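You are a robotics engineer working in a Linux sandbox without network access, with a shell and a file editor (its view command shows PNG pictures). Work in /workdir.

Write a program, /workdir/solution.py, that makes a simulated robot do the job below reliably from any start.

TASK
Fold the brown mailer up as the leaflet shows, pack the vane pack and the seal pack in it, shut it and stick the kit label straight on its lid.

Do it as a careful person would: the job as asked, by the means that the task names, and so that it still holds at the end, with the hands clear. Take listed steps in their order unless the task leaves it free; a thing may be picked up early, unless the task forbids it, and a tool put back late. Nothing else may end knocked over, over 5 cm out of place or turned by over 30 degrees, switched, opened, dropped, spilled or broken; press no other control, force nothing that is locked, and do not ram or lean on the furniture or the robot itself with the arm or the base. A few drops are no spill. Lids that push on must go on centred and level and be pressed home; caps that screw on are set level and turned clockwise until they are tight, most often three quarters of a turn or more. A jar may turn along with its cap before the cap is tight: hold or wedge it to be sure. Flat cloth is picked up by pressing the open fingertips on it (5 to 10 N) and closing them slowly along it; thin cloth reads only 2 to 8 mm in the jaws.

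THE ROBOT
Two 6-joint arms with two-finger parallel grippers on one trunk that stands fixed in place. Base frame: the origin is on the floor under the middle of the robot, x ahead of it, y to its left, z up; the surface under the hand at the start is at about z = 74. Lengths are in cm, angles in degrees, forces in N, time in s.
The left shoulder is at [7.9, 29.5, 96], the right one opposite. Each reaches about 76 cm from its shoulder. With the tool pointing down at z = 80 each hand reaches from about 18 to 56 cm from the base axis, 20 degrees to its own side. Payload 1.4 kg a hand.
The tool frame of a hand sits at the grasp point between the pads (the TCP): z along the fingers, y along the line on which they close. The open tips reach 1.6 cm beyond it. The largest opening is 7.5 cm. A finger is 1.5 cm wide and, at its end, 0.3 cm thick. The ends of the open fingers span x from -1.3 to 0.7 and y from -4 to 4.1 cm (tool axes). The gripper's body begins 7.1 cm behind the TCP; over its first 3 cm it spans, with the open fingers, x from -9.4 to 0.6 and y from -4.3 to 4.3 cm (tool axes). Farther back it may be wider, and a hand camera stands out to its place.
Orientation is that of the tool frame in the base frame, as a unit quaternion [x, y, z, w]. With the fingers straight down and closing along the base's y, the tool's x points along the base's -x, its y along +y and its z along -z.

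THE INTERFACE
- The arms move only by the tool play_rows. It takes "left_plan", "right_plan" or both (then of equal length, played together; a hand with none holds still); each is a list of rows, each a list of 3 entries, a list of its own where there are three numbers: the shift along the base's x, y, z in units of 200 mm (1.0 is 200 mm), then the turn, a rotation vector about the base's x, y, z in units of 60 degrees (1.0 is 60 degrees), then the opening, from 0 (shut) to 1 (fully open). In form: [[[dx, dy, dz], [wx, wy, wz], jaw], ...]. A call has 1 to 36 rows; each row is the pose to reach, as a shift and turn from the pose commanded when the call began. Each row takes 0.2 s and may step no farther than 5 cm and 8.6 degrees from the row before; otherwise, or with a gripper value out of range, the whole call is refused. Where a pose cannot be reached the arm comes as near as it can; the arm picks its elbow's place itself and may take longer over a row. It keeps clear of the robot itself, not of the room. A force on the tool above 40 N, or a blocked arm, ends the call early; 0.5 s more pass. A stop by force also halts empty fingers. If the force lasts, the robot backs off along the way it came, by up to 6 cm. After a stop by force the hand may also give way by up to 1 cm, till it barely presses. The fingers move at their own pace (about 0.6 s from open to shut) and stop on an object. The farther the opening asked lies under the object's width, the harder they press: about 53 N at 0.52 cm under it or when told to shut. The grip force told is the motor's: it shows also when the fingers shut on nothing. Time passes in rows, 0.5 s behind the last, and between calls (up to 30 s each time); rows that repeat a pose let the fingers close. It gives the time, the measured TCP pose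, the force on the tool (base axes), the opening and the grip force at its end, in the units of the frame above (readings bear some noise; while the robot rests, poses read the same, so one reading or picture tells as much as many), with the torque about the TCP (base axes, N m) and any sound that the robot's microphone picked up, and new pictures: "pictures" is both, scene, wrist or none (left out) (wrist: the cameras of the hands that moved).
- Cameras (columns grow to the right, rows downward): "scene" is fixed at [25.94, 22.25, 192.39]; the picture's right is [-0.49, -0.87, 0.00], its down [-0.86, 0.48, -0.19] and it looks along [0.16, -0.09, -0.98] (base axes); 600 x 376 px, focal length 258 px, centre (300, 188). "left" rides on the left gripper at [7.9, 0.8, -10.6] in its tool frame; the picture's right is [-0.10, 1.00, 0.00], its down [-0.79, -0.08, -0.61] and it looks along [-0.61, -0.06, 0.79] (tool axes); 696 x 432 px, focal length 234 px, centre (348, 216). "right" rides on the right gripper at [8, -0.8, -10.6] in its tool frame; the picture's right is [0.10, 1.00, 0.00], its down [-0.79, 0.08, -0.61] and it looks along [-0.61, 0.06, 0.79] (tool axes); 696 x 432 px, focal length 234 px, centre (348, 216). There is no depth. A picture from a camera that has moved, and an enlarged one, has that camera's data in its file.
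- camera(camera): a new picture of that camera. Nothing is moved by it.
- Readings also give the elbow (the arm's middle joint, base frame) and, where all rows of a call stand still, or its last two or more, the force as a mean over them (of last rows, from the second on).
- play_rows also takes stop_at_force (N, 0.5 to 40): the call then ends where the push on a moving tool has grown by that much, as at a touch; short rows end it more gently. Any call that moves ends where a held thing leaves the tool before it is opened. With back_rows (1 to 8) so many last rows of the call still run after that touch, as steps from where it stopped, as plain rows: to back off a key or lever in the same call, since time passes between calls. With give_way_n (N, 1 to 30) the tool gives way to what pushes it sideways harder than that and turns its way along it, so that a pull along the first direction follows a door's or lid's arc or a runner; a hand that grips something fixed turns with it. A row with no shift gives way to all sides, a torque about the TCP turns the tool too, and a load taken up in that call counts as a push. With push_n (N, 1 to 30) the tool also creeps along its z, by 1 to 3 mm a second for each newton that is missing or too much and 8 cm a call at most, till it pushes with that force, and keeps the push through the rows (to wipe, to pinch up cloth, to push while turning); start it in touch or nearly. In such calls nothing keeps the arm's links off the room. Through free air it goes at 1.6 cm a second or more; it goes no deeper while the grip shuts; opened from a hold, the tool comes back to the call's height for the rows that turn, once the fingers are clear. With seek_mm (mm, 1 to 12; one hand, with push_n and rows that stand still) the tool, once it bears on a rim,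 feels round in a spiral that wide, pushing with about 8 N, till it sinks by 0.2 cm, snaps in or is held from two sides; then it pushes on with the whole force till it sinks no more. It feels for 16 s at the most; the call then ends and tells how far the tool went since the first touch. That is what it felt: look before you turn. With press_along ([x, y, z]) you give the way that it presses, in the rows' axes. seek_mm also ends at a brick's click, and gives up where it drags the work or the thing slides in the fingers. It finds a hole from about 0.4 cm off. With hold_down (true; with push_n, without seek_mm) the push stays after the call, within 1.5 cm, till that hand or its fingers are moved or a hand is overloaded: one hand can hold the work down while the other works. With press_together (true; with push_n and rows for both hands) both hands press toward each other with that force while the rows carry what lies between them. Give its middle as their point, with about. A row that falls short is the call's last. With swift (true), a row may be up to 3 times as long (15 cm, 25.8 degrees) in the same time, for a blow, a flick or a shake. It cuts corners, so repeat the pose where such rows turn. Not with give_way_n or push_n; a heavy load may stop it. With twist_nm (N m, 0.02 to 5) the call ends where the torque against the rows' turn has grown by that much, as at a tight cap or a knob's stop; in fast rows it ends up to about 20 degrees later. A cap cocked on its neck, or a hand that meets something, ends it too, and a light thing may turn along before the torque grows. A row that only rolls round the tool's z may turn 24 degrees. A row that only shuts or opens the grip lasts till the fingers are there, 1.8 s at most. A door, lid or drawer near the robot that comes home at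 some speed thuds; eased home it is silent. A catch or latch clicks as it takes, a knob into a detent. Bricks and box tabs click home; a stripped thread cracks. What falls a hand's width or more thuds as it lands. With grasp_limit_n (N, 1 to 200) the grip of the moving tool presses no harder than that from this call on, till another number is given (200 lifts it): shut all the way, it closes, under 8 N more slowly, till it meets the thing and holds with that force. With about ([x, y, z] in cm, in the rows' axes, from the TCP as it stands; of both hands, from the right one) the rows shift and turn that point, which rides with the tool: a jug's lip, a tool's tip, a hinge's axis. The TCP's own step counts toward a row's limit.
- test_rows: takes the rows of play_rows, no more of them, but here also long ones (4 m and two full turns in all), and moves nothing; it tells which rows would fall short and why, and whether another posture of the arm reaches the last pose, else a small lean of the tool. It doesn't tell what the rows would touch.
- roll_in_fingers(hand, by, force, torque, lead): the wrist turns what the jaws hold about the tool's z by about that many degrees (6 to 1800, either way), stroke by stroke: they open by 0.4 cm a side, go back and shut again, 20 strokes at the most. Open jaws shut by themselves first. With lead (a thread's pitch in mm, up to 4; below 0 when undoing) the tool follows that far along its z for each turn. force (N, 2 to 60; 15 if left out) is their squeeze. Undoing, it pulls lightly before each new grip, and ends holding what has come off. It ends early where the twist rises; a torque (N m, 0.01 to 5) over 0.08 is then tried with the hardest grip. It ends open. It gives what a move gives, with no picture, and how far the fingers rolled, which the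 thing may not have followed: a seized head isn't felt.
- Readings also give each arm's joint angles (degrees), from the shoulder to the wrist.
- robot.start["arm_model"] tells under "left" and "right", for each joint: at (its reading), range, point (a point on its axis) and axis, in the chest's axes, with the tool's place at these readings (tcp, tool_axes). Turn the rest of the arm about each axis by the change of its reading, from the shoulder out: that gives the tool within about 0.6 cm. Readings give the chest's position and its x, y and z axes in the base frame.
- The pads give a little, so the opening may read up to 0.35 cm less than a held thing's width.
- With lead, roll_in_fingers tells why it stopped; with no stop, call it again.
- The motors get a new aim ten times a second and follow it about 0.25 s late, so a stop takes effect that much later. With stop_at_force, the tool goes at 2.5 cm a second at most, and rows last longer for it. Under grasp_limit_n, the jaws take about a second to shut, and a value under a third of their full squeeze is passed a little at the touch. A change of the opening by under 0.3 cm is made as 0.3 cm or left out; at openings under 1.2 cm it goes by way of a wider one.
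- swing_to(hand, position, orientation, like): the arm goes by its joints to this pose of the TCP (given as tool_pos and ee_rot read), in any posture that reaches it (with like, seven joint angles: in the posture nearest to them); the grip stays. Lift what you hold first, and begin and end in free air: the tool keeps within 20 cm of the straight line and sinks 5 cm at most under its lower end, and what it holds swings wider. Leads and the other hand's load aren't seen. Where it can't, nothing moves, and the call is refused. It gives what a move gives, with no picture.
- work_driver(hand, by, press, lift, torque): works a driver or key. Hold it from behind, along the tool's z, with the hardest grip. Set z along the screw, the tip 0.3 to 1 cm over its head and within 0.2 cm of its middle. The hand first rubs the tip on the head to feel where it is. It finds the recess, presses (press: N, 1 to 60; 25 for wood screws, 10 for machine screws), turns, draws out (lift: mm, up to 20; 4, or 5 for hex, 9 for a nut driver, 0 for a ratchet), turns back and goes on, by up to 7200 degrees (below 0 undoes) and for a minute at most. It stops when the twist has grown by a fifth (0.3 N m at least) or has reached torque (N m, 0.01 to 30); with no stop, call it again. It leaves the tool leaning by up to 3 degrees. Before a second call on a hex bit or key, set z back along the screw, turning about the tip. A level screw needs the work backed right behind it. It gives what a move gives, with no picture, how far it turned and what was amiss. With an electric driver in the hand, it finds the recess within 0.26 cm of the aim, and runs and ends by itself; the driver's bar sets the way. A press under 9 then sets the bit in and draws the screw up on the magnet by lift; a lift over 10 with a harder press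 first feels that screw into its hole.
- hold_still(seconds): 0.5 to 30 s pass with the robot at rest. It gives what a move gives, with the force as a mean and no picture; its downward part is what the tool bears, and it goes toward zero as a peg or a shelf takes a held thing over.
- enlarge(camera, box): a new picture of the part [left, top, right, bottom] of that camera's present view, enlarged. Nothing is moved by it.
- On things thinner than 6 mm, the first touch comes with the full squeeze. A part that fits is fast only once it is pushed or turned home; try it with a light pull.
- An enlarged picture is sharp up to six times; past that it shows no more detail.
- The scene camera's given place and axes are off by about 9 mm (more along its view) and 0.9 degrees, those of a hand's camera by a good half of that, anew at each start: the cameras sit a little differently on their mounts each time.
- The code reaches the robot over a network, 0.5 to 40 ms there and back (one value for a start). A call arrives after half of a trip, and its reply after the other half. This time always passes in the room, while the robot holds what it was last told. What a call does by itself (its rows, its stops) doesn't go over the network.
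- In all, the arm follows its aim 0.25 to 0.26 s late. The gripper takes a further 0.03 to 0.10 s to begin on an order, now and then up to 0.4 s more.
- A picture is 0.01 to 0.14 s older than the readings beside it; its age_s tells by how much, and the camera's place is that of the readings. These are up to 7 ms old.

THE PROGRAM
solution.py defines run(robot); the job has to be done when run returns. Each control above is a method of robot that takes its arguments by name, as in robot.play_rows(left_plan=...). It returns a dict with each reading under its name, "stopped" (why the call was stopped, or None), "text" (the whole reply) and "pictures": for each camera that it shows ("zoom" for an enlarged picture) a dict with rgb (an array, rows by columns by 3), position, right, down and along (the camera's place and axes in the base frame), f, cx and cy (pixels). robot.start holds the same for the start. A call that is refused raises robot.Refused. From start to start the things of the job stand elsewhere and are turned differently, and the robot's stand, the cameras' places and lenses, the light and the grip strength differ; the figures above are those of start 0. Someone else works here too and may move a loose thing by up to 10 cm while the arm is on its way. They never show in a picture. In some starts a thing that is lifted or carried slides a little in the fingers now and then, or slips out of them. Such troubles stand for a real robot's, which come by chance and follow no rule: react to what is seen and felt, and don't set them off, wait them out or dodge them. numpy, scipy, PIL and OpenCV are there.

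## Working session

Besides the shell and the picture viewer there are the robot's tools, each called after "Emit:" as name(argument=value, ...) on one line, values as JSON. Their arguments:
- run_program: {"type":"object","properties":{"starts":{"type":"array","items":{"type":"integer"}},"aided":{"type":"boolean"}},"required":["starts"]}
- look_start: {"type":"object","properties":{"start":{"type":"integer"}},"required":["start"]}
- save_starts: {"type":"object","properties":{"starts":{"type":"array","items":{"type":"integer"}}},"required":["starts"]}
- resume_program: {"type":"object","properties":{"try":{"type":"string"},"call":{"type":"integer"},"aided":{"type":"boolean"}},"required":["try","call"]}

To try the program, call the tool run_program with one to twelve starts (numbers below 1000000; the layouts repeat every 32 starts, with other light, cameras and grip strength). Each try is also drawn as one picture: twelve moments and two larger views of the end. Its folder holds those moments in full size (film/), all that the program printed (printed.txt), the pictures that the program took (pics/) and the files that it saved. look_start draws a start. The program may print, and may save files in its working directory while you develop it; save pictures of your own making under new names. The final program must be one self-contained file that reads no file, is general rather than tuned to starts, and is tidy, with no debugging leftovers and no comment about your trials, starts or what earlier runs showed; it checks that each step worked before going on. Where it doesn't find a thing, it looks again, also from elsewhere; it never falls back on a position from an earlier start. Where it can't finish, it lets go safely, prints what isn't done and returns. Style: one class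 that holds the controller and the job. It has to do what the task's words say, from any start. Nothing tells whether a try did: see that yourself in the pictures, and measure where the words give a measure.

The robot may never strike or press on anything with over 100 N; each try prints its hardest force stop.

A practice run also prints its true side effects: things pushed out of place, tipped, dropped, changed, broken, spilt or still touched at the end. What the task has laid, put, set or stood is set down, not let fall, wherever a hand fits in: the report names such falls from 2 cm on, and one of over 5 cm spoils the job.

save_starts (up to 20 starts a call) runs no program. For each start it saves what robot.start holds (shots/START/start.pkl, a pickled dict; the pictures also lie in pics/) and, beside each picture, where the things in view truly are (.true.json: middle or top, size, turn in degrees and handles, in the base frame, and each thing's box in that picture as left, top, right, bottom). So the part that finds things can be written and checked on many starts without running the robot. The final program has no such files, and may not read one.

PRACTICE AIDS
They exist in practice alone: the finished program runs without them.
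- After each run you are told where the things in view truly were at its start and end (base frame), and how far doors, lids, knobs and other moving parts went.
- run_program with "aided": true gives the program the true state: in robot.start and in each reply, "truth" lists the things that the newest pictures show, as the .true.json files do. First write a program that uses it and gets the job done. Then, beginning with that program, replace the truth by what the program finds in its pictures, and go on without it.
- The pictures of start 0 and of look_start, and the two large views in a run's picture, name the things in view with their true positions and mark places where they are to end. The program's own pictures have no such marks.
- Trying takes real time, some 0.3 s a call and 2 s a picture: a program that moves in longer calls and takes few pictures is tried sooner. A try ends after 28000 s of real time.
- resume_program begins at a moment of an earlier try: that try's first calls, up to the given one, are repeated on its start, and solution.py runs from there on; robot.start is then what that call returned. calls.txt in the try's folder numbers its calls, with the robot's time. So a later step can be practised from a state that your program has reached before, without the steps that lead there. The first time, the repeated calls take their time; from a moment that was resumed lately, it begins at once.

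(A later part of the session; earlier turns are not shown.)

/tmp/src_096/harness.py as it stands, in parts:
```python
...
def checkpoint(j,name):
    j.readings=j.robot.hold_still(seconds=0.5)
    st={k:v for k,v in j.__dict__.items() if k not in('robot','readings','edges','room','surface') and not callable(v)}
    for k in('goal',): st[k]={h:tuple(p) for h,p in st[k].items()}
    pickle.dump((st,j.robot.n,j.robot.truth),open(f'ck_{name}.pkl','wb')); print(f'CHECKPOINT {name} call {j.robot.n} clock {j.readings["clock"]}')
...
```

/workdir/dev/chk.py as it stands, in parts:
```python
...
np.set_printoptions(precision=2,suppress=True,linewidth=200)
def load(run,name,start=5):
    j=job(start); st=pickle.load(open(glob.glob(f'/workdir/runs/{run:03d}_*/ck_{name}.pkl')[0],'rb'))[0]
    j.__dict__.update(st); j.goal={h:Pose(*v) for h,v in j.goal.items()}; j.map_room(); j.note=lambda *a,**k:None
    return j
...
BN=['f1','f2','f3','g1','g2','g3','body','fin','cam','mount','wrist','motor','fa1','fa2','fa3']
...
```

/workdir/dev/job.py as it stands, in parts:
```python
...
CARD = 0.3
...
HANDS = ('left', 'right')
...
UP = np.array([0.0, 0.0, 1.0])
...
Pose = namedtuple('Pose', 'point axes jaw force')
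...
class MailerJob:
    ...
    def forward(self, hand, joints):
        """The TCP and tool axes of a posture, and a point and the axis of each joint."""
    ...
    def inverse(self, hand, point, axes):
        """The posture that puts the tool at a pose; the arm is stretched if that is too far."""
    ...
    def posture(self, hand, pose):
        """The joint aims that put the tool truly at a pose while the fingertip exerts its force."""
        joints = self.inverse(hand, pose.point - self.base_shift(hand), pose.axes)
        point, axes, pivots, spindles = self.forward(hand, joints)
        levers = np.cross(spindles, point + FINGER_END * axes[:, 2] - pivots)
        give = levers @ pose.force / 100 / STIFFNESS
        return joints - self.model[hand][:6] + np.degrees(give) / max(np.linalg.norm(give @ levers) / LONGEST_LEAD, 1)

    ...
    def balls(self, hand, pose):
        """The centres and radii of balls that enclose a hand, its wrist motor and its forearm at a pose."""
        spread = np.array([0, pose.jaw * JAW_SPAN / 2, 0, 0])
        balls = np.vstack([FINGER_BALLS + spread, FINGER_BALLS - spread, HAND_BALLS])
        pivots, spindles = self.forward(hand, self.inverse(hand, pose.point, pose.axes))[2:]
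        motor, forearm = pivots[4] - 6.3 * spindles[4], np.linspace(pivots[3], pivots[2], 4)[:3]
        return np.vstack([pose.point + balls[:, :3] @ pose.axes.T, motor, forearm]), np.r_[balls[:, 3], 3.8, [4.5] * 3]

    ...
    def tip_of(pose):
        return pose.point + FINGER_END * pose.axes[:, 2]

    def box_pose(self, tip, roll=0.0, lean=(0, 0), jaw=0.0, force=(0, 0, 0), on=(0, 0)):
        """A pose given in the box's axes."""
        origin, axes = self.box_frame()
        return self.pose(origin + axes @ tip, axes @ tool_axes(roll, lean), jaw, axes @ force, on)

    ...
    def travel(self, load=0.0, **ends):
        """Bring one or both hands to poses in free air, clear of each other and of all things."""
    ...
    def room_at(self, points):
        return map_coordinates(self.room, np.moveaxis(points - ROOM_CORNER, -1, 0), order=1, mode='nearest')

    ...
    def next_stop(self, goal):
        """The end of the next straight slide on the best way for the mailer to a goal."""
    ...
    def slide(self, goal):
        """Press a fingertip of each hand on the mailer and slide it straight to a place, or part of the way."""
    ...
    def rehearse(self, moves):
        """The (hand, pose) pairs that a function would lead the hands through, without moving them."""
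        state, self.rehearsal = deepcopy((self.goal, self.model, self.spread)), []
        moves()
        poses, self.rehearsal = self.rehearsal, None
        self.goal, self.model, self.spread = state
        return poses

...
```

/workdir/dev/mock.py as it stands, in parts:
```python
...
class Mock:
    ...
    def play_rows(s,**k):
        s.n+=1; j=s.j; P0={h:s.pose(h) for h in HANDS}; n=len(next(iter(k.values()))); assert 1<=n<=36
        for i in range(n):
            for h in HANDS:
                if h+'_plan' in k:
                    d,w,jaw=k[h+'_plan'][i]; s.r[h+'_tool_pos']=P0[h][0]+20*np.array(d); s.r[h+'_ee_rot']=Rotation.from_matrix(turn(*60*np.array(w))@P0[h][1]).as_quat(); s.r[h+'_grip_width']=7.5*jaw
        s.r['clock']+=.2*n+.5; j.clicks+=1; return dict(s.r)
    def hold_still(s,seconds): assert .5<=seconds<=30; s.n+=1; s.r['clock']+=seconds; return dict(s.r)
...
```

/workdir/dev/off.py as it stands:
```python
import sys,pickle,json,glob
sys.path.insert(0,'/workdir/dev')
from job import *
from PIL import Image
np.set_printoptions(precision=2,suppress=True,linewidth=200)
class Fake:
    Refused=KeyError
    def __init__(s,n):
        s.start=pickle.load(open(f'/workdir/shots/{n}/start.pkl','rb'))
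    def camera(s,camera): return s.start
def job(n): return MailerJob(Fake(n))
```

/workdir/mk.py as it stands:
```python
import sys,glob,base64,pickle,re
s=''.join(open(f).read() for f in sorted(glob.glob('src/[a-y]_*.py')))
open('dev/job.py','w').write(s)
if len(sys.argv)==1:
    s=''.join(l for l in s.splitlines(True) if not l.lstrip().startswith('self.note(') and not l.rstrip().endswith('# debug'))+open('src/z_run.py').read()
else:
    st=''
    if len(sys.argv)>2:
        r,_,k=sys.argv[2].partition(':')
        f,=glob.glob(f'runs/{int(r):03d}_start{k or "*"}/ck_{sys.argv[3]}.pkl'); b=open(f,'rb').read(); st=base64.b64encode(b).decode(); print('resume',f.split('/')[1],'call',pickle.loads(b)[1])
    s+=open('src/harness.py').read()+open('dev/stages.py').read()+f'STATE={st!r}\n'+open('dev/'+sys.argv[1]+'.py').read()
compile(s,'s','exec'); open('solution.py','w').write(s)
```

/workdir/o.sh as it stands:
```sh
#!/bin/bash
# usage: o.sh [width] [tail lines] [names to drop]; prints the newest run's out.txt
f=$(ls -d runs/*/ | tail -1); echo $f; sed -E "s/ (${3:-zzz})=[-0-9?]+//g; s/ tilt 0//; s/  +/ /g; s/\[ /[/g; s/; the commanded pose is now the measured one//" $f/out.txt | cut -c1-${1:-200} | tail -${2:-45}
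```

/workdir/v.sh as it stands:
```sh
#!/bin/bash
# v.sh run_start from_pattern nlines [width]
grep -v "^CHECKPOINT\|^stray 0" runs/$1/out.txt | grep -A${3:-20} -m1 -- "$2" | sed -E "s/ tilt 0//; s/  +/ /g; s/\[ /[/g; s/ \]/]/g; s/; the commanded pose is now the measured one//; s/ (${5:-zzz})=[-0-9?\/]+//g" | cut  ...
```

```bash
cd /workdir && sed -i "s#glob.glob(f'/workdir/runs/{run:03d}_\*/ck_{name}.pkl')#glob.glob(f'/workdir/runs/{run:03d}_start{start}/ck_{name}.pkl')#" dev/chk.py && cat > /tmp/t.py <<'EOF'
import sys; sys.path.insert(0,'/workdir/dev')
from chk import *
def near(j,h,p):
    q=Pose(*j.forward(h,j.posture(h,p))[:2],p.jaw,p.force); c,r=j.balls(h,q); v=j.room_at(c)-r; i=v.argmin(); k=6+(c[6:,2]-r[6:]).argmin()
    return f"{h[0]} tip {j.tip_of(p).round()} q {j.posture(h,p).round()} room {v[i]:.1f} {BN[i]} {c[i].round()} low {BN[k]} {c[k,2]-r[k]-74:.1f}"
for ck in ('look2','look4','look5','look6','look7'):
    j=load(98,ck,4); print(ck,j.model['box']); seq=j.rehearse(lambda:j.slide(j.next_stop(np.array([37.,0,0]))))
    for h in HANDS:
        s=[p for k,p in seq if k==h]
        for p in (s[1],s[-3]): print('  ',near(j,h,p))
j=load(98,'look10',4); p=j.box_pose((0, -3.5, CARD), 0, (0, -46), force=-18 * UP); print(near(j,'right',p)); c,r=j.balls('right',p); print(dict(zip(BN[6:],c[6:].round().tolist())))
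EOF
python /tmp/t.py
```

```text
Traceback (most recent call last):
  File "/tmp/t.py", line 7, in <module>
    j=load(98,ck,4); print(ck,j.model['box']); seq=j.rehearse(lambda:j.slide(j.next_stop(np.array([37.,0,0]))))
  File "/workdir/dev/chk.py", line 6, in load
    j=job(start); st=pickle.load(open(glob.glob(f'/workdir/runs/{run:03d}_start{start}/ck_{name}.pkl')[0],'rb'))[0]
                     ~~~~~~~~~~~^^^^^^^^^^^^^^^^^^^^^^^^^^^^^^^^^^^^^^^^^^^^^^^^^^^^^^^^^^^^^^^^^^^^^^^^^^^^^^^^
AttributeError: Can't get attribute 'Refused' on <module '__main__' from '/tmp/t.py'>
```

```bash
cd /workdir && sed -i "s/'edges','room','surface')/'edges','room','surface','troubles','overview')/" src/harness.py && sed -i "s/^def load(run,name,start=5):/import __main__\nclass Refused(Exception): pass\n__main__.Refused=Refused\ndef load(run,name,start=5):/" dev/chk.py && python /tmp/t.py
```

```text
look2 [  45.44   -2.57 -124.74]
   l tip [45. 13. 74.] q [-19.  42. 106.  15.   7. -20.] room 13.7 cam [33. 16. 83.] low cam 6.1
   l tip [41. 15. 74.] q [-18.  36. 120.  17.   8. -18.] room 7.3 cam [27. 18. 83.] low body 5.3
   r tip [ 46. -18.  74.] q [ 13.  40. 109.  15.  -7.  13.] room 11.4 fin [ 48. -20.  85.] low cam 5.9
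   r tip [ 33. -15.  74.] q [ 26.  23. 141.   4.  -6.  26.] room -1.5 cam [ 18. -18.  84.] low body 6.1
look4 [ 37.42   1.34 -93.84]
   l tip [47. 13. 74.] q [-18.  45. 100.  18.   7. -19.] room 12.6 motor [52. 16. 93.] low cam 6.0
   l tip [33. 15. 74.] q [-23.  23. 142.   5.   8. -24.] room -1.3 cam [18. 18. 84.] low body 6.1
   r tip [ 32. -12.  74.] q [ 26.  26. 135.   3.  -7.  27.] room 1.8 cam [ 21. -15.  83.] low body 6.5
   r tip [ 42. -13.  74.] q [ 19.  38. 109.   8.  -9.  21.] room 14.0 cam [ 34. -15.  83.] low cam 6.5
look5 [ 34.52   3.26 -58.32]
   l tip [43. 17. 74.] q [ -9.  44. 105.  22.  20. -10.] room 9.6 motor [51. 23. 91.] low body 5.6
   l tip [32. 15. 74.] q [-16.  28. 136.   9.  22. -17.] room 0.7 cam [20. 20. 84.] low fin 5.6
   r tip [30. -9. 74.] q [ 27.  34. 126.  13. -20.  27.] room 2.2 cam [ 22. -14.  85.] low fin 5.2
   r tip [ 43. -12.  74.] q [ 15.  53.  86.  30. -20.  15.] room 13.2 fin [ 52. -16.  84.] low body 5.8
look6 [ 37.16  -0.89 -21.77]
   l tip [36. 15. 74.] q [-13.  35. 121.  15.  20. -14.] room 7.5 cam [27. 20. 84.] low body 5.7
   l tip [30. 14. 74.] q [-18.  28. 138.  11.  22. -18.] room -0.9 cam [19. 20. 85.] low fin 5.2
   r tip [ 40. -14.  74.] q [ 20.  35. 119.  10.  -7.  20.] room 9.1 cam [ 29. -16.  83.] low body 6.3
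   r tip [ 45. -11.  74.] q [ 22.  42. 102.  11.  -8.  23.] room 15.6 cam [ 35. -12.  83.] low cam 6.3
look7 [ 38.34   0.45 -10.28]
   l tip [48. 13. 74.] q [-17.  45.  99.  19.   7. -18.] room 12.0 motor [52. 16. 93.] low cam 6.0
   l tip [44. 15. 74.] q [-17.  40. 113.  20.   8. -18.] room 9.7 cam [29. 18. 83.] low body 5.2
   r tip [29. -9. 74.] q [ 28.  33. 127.  12. -20.  28.] room 1.6 cam [ 21. -13.  85.] low fin 5.1
   r tip [ 29. -11.  74.] q [ 23.  33. 128.  14. -17.  23.] room 2.2 cam [ 22. -16.  84.] low fin 5.0
r tip [38. -3. 74.] q [ 24.  47. 125. -11. -26.  40.] room 5.3 cam [ 25. -11.  79.] low fin -0.5
{'body': [39.0, -12.0, 82.0], 'fin': [43.0, -12.0, 82.0], 'cam': [28.0, -10.0, 83.0], 'mount': [33.0, -12.0, 84.0], 'wrist': [40.0, -17.0, 87.0], 'motor': [45.0, -15.0, 90.0], 'fa1': [36.0, -18.0, 93.0], 'fa2': [32.0, -20.0, 101.0], 'fa3': [29.0, -21.0, 108.0]}
```

```bash
cd /workdir && cat >> /tmp/t.py <<'EOF'
print()
j=load(98,'look7',4); seq=j.rehearse(lambda:j.slide(j.next_stop(np.array([37.,0,0])))); ends=dict(seq[:2])
j.play=lambda rows:[print(i+1,near(j,'right',p)) for i,p in enumerate(rows.get('right',[]))]
j.travel(**ends)
EOF
python /tmp/t.py | tail -18
```

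```text
   l tip [44. 15. 74.] q [-17.  40. 113.  20.   8. -18.] room 9.7 cam [29. 18. 83.] low body 5.2
   r tip [29. -9. 74.] q [ 28.  33. 127.  12. -20.  28.] room 1.6 cam [ 21. -13.  85.] low fin 5.1
   r tip [ 29. -11.  74.] q [ 23.  33. 128.  14. -17.  23.] room 2.2 cam [ 22. -16.  84.] low fin 5.0
r tip [38. -3. 74.] q [ 24.  47. 125. -11. -26.  40.] room 5.3 cam [ 25. -11.  79.] low fin -0.5
{'body': [39.0, -12.0, 82.0], 'fin': [43.0, -12.0, 82.0], 'cam': [28.0, -10.0, 83.0], 'mount': [33.0, -12.0, 84.0], 'wrist': [40.0, -17.0, 87.0], 'motor': [45.0, -15.0, 90.0], 'fa1': [36.0, -18.0, 93.0], 'fa2': [32.0, -20.0, 101.0], 'fa3': [29.0, -21.0, 108.0]}

1 r tip [ 31. -40.  93.] q [-37.   8. 107.  69. -29. -40.] room 8.8 cam [ 19. -45. 102.] low cam 25.0
2 r tip [ 32. -37.  91.] q [-31.  10. 109.  64. -28. -33.] room 7.7 cam [ 22. -43. 100.] low cam 23.6
3 r tip [ 34. -34.  90.] q [-24.  12. 111.  58. -28. -26.] room 7.4 cam [ 23. -40.  99.] low body 21.9
4 r tip [ 35. -31.  88.] q [-18.  13. 113.  53. -27. -19.] room 7.4 cam [ 25. -37.  97.] low body 20.1
5 r tip [ 35. -28.  86.] q [-11.  15. 115.  48. -26. -12.] room 7.4 cam [ 26. -34.  96.] low body 18.3
6 r tip [ 35. -25.  84.] q [ -5.  18. 117.  43. -26.  -5.] room 7.2 cam [ 26. -30.  94.] low body 16.5
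7 r tip [ 35. -21.  83.] q [  2.  20. 119.  37. -25.   1.] room 6.8 cam [ 26. -26.  93.] low body 14.8
8 r tip [ 34. -18.  81.] q [  9.  22. 121.  32. -24.   8.] room 6.1 cam [ 26. -23.  92.] low body 13.0
9 r tip [ 33. -15.  79.] q [ 15.  24. 122.  27. -24.  15.] room 5.1 cam [ 25. -19.  90.] low body 11.4
10 r tip [ 31. -12.  78.] q [ 22.  26. 124.  22. -23.  22.] room 3.7 cam [ 23. -16.  89.] low fin 9.7
11 r tip [29. -9. 76.] q [ 28.  28. 126.  17. -22.  29.] room 1.9 cam [ 21. -13.  87.] low fin 8.0
12 r tip [29. -9. 76.] q [ 28.  28. 126.  17. -22.  29.] room 1.9 cam [ 21. -13.  87.] low fin 8.0
```

```bash
cd /workdir && cat > dev/x24.py <<'EOF'
def experiment(j):
    r=j.robot
    def go(d,n):
        a=r.play_rows(right_plan=[[(np.array(d)*(i+1)/n/20).tolist(),[0,0,0],1] for i in range(n)]); a=r.hold_still(seconds=1); print(d,a['right_tool_pos'],a['right_ee_rot'])
    print(r.start['right_tool_pos'])
    go((0,0,0),1); go((0,0,-3),2); go((0,0,3),2)
    go((30,0,0),10); go((0,0,0),1); go((-30,0,0),10)
    go((0,0,16),6); go((0,0,-16),6)
EOF
python mk.py x24
```

```text
(no output)
```

Emit:
run_program(starts=[4], aided=true)

```text
start 4: the program ran to its end; ended at 22 s after 16 calls; force stops 0; side effects: none; picture: runs/099_start4/film.png
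truly, at the start (base frame, cm): brown mailer middle [45.4, -2.4, 74.1], turned -125.0 degrees; vane pack middle [37.0, 27.0, 74.9], turned -117.0 degrees; brown mailer inside top [45.8, -2.6, 74.3], turned -125.0 degrees; seal pack middle [53.0, 33.7, 74.8], turned 84.0 degrees; kit label middle [58.9, -37.8, 81.5], turned -95.0 degrees; brown mailer left front ear middle [44.8, 13.0, 74.1], turned to -0.0 degrees (shut 90.0, open 0.0); brown mailer right front ear middle [30.8, -7.2, 74.1], turned to -0.0 degrees (shut 90.0, open 0.0); brown mailer front wall middle [37.7, 2.9, 74.1], turned to 0.0 degrees (shut 90.0, open 0.0); brown mailer right wall top middle [36.0, -16.1, 74.1], turned to 0.0 degrees (shut 90.0, open 0.0); brown mailer right outer wall middle [38.0, -13.2, 74.1], turned to 0.0 degrees (shut 90.0, open 0.0); brown mailer right inner wall middle [33.9, -19.0, 74.1], turned to 0.0 degrees (shut 90.0, open 0.0); brown mailer left outer wall middle [52.9, 8.4, 74.1], turned to 0.0 degrees (shut 90.0, open 0.0); brown mailer left wall top middle [54.9, 11.3, 74.1], turned to 0.0 degrees (shut 90.0, open 0.0); brown mailer left inner wall middle [56.9, 14.2, 74.1], turned to 0.0 degrees (shut 90.0, open 0.0); brown mailer right back ear middle [46.1, -17.7, 74.1], turned to 0.0 degrees (shut 90.0, open 0.0); brown mailer back wall middle [53.2, -7.7, 74.1], turned to -0.0 degrees (shut 90.0, open 0.0)
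truly, at the end (base frame, cm): brown mailer middle [45.4, -2.4, 74.1], turned -125.0 degrees; vane pack middle [37.0, 27.0, 74.9], turned -117.0 degrees; brown mailer inside top [45.8, -2.6, 74.3], turned -125.0 degrees; seal pack middle [53.0, 33.7, 74.8], turned 84.0 degrees; kit label middle [58.9, -37.8, 81.5], turned -95.0 degrees; brown mailer left front ear middle [44.8, 13.0, 74.1], turned to -0.0 degrees (shut 90.0, open 0.0); brown mailer front wall middle [37.7, 2.9, 74.1], turned to 0.0 degrees (shut 90.0, open 0.0); brown mailer right front ear middle [30.8, -7.2, 74.1], turned to -0.0 degrees (shut 90.0, open 0.0); brown mailer left outer wall middle [52.9, 8.4, 74.1], turned to 0.0 degrees (shut 90.0, open 0.0); brown mailer left wall top middle [54.9, 11.3, 74.1], turned to 0.0 degrees (shut 90.0, open 0.0); brown mailer left inner wall middle [56.9, 14.2, 74.1], turned to 0.0 degrees (shut 90.0, open 0.0); brown mailer right inner wall middle [33.9, -19.0, 74.1], turned to 0.0 degrees (shut 90.0, open 0.0); brown mailer right wall top middle [36.0, -16.1, 74.1], turned to 0.0 degrees (shut 90.0, open 0.0); brown mailer right outer wall middle [38.0, -13.2, 74.1], turned to 0.0 degrees (shut 90.0, open 0.0); brown mailer left back ear middle [60.0, 2.4, 74.1], turned to 0.0 degrees (shut 90.0, open 0.0); brown mailer back wall middle [53.2, -7.7, 74.1], turned to -0.0 degrees (shut 90.0, open 0.0)
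truly, parts that move: brown mailer left front ear turns from 90 (shut) to 0 (open) degrees: -0 at the start, -0 to -0 on the way, -0 at the end; brown mailer right front ear turns from 90 (shut) to 0 (open) degrees: -0 at the start, -0 to -0 on the way, -0 at the end; brown mailer front wall turns from 90 (shut) to 0 (open) degrees: 0 at the start, 0 to 0 on the way, 0 at the end; brown mailer right wall top turns from 90 (shut) to 0 (open) degrees: 0 at the start, 0 to 0 on the way, 0 at the end; brown mailer right outer wall turns from 90 (shut) to 0 (open) degrees: 0 at the start, 0 to 0 on the way, 0 at the end; brown mailer right inner wall turns from 90 (shut) to 0 (open) degrees: 0 at the start, 0 to 0 on the way, 0 at the end; brown mailer left outer wall turns from 90 (shut) to 0 (open) degrees: 0 at the start, 0 to 0 on the way, 0 at the end; brown mailer left wall top turns from 90 (shut) to 0 (open) degrees: 0 at the start, 0 to 0 on the way, 0 at the end
```

```bash
cd /workdir && ./o.sh 330
```

```text
runs/099_start4/
[26.19, -7.5, 100.63]
(0, 0, 0) [26.19, -7.49, 100.63] [-0.001, 1.0, 0.005, 0.0]
(0, 0, -3) [26.15, -7.49, 97.54] [0.0, 1.0, 0.003, -0.003]
(0, 0, 3) [26.22, -7.45, 100.54] [0.0, 1.0, 0.006, 0.001]
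 >> right hand out of reach, approached as far as the arm can: row 3 (row 3: joint 4 at its end (1 is at the shoulder); short by 1.1 cm and 0.0 degrees)
(30, 0, 0) [34.1, -7.38, 100.63] [0.0, 1.0, 0.01, 0.008]
(0, 0, 0) [34.1, -7.38, 100.63] [0.0, 1.0, 0.01, 0.008]
(-30, 0, 0) [4.08, -7.26, 100.49] [-0.001, 1.0, 0.011, -0.001]
 >> right hand out of reach, approached as far as the arm can: row 2 (row 2: joint 4 at its end (1 is at the shoulder); short by 2.3 cm and 0.0 degrees)
(0, 0, 16) [4.08, -7.42, 103.36] [-0.002, 1.0, 0.009, -0.001]
 >> right hand out of reach, approached as far as the arm can: row 6 (row 6: the arm would meet the robot's body; short by 0.3 cm and 0.0 degrees)
(0, 0, -16) [4.09, -7.42, 87.98] [0.001, 1.0, 0.01, -0.001]
real 14 cpu 1
```

```bash
cd /workdir && python - <<'EOF'
import sys; sys.path.insert(0,'/workdir/dev')
from chk import *
j=job(4)
print(j.inverse('right',np.array([34.1,-7.38,100.63]),Rotation.from_quat([0,1,0.01,0.008]).as_matrix()),j.inverse('right',np.array([4.08,-7.42,103.36]),Rotation.from_quat([-0.002,1,0.009,-.001]).as_matrix()))
print([(k['range']) for k in j.robot.start['arm_model']['right']['joints']] if 'joints' in j.robot.start['arm_model']['right'] else j.robot.start['arm_model']['right'].keys())
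EOF
./v.sh 098_start2 "===== creasing" 8 250; ./v.sh 098_start2 "===== turning in the left ears" 36 200 "flap|rfe|rbe" | grep -v "^scan"
```

```text
[34.69 27.9  63.55 87.15 -0.42 34.69] [ 83.62  -9.46 101.03  87.42  -0.23  83.39]
dict_keys(['at', 'range', 'point', 'axis', 'slides', 'tcp', 'tool_axes'])
===== creasing the flap clock 1108
place [43. 5. -90.] 6.999016757353942
stray 9.9
Trouble with creasing the flap: the mailer has been moved.
 >> right hand out of reach, approached as far as the arm can: row 4 (row 4: joint 4 at its end (1 is at the shoulder); short by 0.7 cm and 0.0 degrees)
scan flap 12.0 20 2.1
LOOK 27 #721 box [43.4 13.2 -80.5] err [0.4 -0.1 -0.5] flap=15/13
place None 6.261696432632112
1139 #727 pinch front flap=13 rw=-1 box [43.1, 13.3] -80.0 l [-5.89 -6.17 4.62] want [-6. -6.15 4.3] F [-0.43 0.48 1.2] w 0.26
===== turning in the left ears clock 536
place [35. 0. -102.] 2.63947378595625
548 #350 pinch front front=90 back=85 lfe=-37 lbe=-21 box [41.8, 2.0] -84.0 l [-3.05 -6.18 3.64] want [-3. -6.12 3.8] F [0.14 0.39 0.8] w 0.22
LOOK 16 #360 box [34.9 0.1 -101.7] err [0.2 -0. -0.7] front=90/90 back=85/85 lfe=-36/-37 lbe=-22/-21
573 #366 pinch front front=90 back=84 lfe=-37 lbe=-21? box [34.8, 0.1] -101.0 r [5.89 -6.13 4.27] want [6. -6.15 4.3] F [1.36 -0.64 0.3] w 0.26
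593 #377 ear front=89 back=84 lfe=-37 lbe=-21 box [34.9, 0.0] -101.0 l [-12.34 -2.68 1.52] want [-12.31 -2.81 1.4] F [-0.16 0.27 -0.5] w 0.0
616 #388 ear front=89 back=76 lfe=-29 lbe=88 box [34.9, 0.0] -101.0 l [-12.32 2.91 1.35] want [-12.31 2.81 1.4] F [2.52 -4.79 4.5] w 0.0
621 #390 squared front=89 back=90 lfe=-29? lbe=88 box [34.8, 0.0] -101.0 l [-13. 8.45 3.48] want [-13. 8.5 3.5] F [1.26 -3.11 1.4] w 0.0
LOOK 17 #402 box [35.1 0.1 -101.7] err [0.3 -0. -0.7] front=89/89 back=91/90 lfe=-28/-29 lbe=90/88
place None 2.8677549987162037
647 #408 pinch front front=90 back=89 lfe=-29 lbe=88? box [35.0, 0.1] -101.0 r [5.83 -6.11 4.27] want [6. -6.15 4.3] F [0.04 -0.2 0.7] w 0.26
667 #419 ear front=89 back=86 lfe=98 lbe=88 box [35.2, -0.2] -102.0 l [-12.2 -2.79 1.32] want [-12.31 -2.81 1.4] F [-1.19 2.82 -1.2] w 0.0
690 #430 ear front=89 back=76 lfe=78 lbe=91 box [35.2, -0.1] -102.0 l [-12.34 2.77 1.38] want [-12.31 2.81 1.4] F [2.09 -4.67 2.9] w 0.0
695 #432 squared front=89 back=90 lfe=78 lbe=91 box [35.2, -0.1] -101.0 l [-13.13 8.49 3.59] want [-13. 8.5 3.5] F [2.83 -4.32 1.3] w 0.0
LOOK 18 #444 box [35.3 -0.1 -101.9] err [0.2 -0. -0.9] front=88/89 back=91/90 lfe=91/88 lbe=90/91
===== locking the left side clock 714
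place None 2.750395246995553
722 #451 pinch front front=90 back=89 lfe=88 lbe=91? box [35.3, -0.1] -101.0 r [5.81 -6.08 4.24] want [6. -6.15 4.3] F [0.63 -0.07 -0.6] w 0.26
730 #456 caught front=89 back=89 lfe=88 lbe=91 box [35.3, -0.1] -101.0 l [-23.22 -0.26 0.11] want [-23.6 0. 0.23] F [-6.56 -3.32 3.8] w 0.0
733 #458 47 front=89 back=89 lfe=88 lbe=91 lo=15 lt=14 li=13 box [35.3, -0.2] -101.0 l [-21.41 -0.09 6.29] want [-21.3 0. 6.66] F [-2.99 -2.78 0.6] w 0.0
741 #462 curled front=89 back=89 lfe=88 lbe=91? lt=42 box [35.4, -0.2] -101.0 l [-23.33 0.15 1.27] want [-23.17 0. 1.25] F [5.16 -4.12 2.7] w 0.0
752 #465 rolled front=89 back=86 lfe=90 lbe=90 lo=90 lt=85 li=80 box [35.5, -0.6] -103.0 l [-8.28 0.19 1.54] want [-8.6 -0. 1.3] F [-3.7 -2.82 5.9] w 2.42
 >> stopped in row 4 (left hand): the held thing left the tool
754 #468 1.2 front=89 back=86 lfe=90 lbe=90 lo=90 lt=69 li=109 box [35.6, -0.6] -103.0 l [-9.08 0.26 1.62] want [-9.3 0. 1.4] F [-0.31 0.04 0.] w 1.08
 >> stopped in row 9 (left hand): the held thing left the tool
759 #471 0.95 front=89 back=86 lfe=90 lbe=90 lo=90 lt=79 li=101 box [35.6, -0.4] -102.0 l [-9.31 -0.29 2.46] want [-9.43 0. 2.7] F [-0.1 1.92 -1.7] w 0.9
 >> heard: click, click
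761 #473 dragged front=89 back=88 lfe=90 lbe=90 lo=90 lt=82 li=97 box [35.6, -0.4] -102.0 l [-9.3 -1.31 0.56] want [-9.43 0. 1.2] F [-0.25 -0.77 9.1] w 1.06
768 #477 pressed front=89 back=88? lfe=90 lbe=90 lo=90 lt=93 li=87 box [35.6, -0.4] -102.0 l [-7.69 -0.22 8.38] want [-8.25 0. 8.06] F [0.83 -0.54 -2.8] w 0.0
LOOK 19 #487 box [35.6 -0.4 -102.6] err [0.2 -0. -0.6] front=88/89 back=89/88 lfe=84/90 lbe=84/90 lo=90/90 lt=89/93 li=90/87
===== turning in the right ears clock 781
place [43. 8. -90.] 2.2399635286986523
793 #494 pinch front box [35.4, -0.4] -102.0 l [-2.86 -6. 3.76] want [-3. -6.18 3.8] F [-0.96 -1.65 0.7] w 0.22
```

```bash
cd /workdir && grep -h "^stray" runs/098_start*/out.txt | sort | uniq -c | sort -k3 -n | paste -sd' ' | sed 's/  */ /g'; ./v.sh 098_start2 "===== packing the vane" 14 200 | grep -v "^scan"; python - <<'EOF'
import pickle
s=pickle.load(open('/workdir/shots/4/start.pkl','rb')); print(s['arm_model']['right']['range'], s['arm_model']['left']['range'])
EOF
```

```text
 184 stray 0.0 1 stray 0.2 4 stray 0.3 2 stray 1.2 1 stray 2.8 1 stray 9.9
===== packing the vane pack clock 1052
packed vane pack 0.0 None
packed seal pack 0.0 None
place None 11.686610078775036
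1061 #658 gripped flap=12? rw=-1? box [42.3, 14.3] -76.0 l [-42.45 -5.08 0.53] want [-42.14 -4.99 0.5] F [-1.24 -0.01 4.5] w 4.56
LOOK 25 #673 box [42.7 14.1 -76.] err [0.4 -0.1 -0.] flap=12/12
packed vane pack 25.88 [3.83 -0.84 2.]
===== packing the seal pack clock 1081
packed seal pack 0.0 None
packed vane pack 26.0 [3.83 -0.84 2.]
place None 10.2225373399966
1090 #688 gripped flap=12 rw=-1? box [42.3, 14.2] -76.0 l [-39.74 6.73 0.65] want [-39.5 7.02 0.5] F [-0.53 -1.31 1.] w 4.99
LOOK 26 #703 box [42.7 14.1 -76.] err [0.4 -0.1 -0.] flap=12/12
packed seal pack 33.32 [-2.42 -0.31 2.]
===== creasing the flap clock 1108
[[-148.0, 173.0], [-88.0, 118.0], [0.0, 0.0], [2.0, 175.0], [-88.0, 88.0], [2.0, 178.0], [-118.0, 118.0]] [[-148.0, 173.0], [-88.0, 118.0], [0.0, 0.0], [2.0, 175.0], [-88.0, 88.0], [2.0, 178.0], [-118.0, 118.0]]
```

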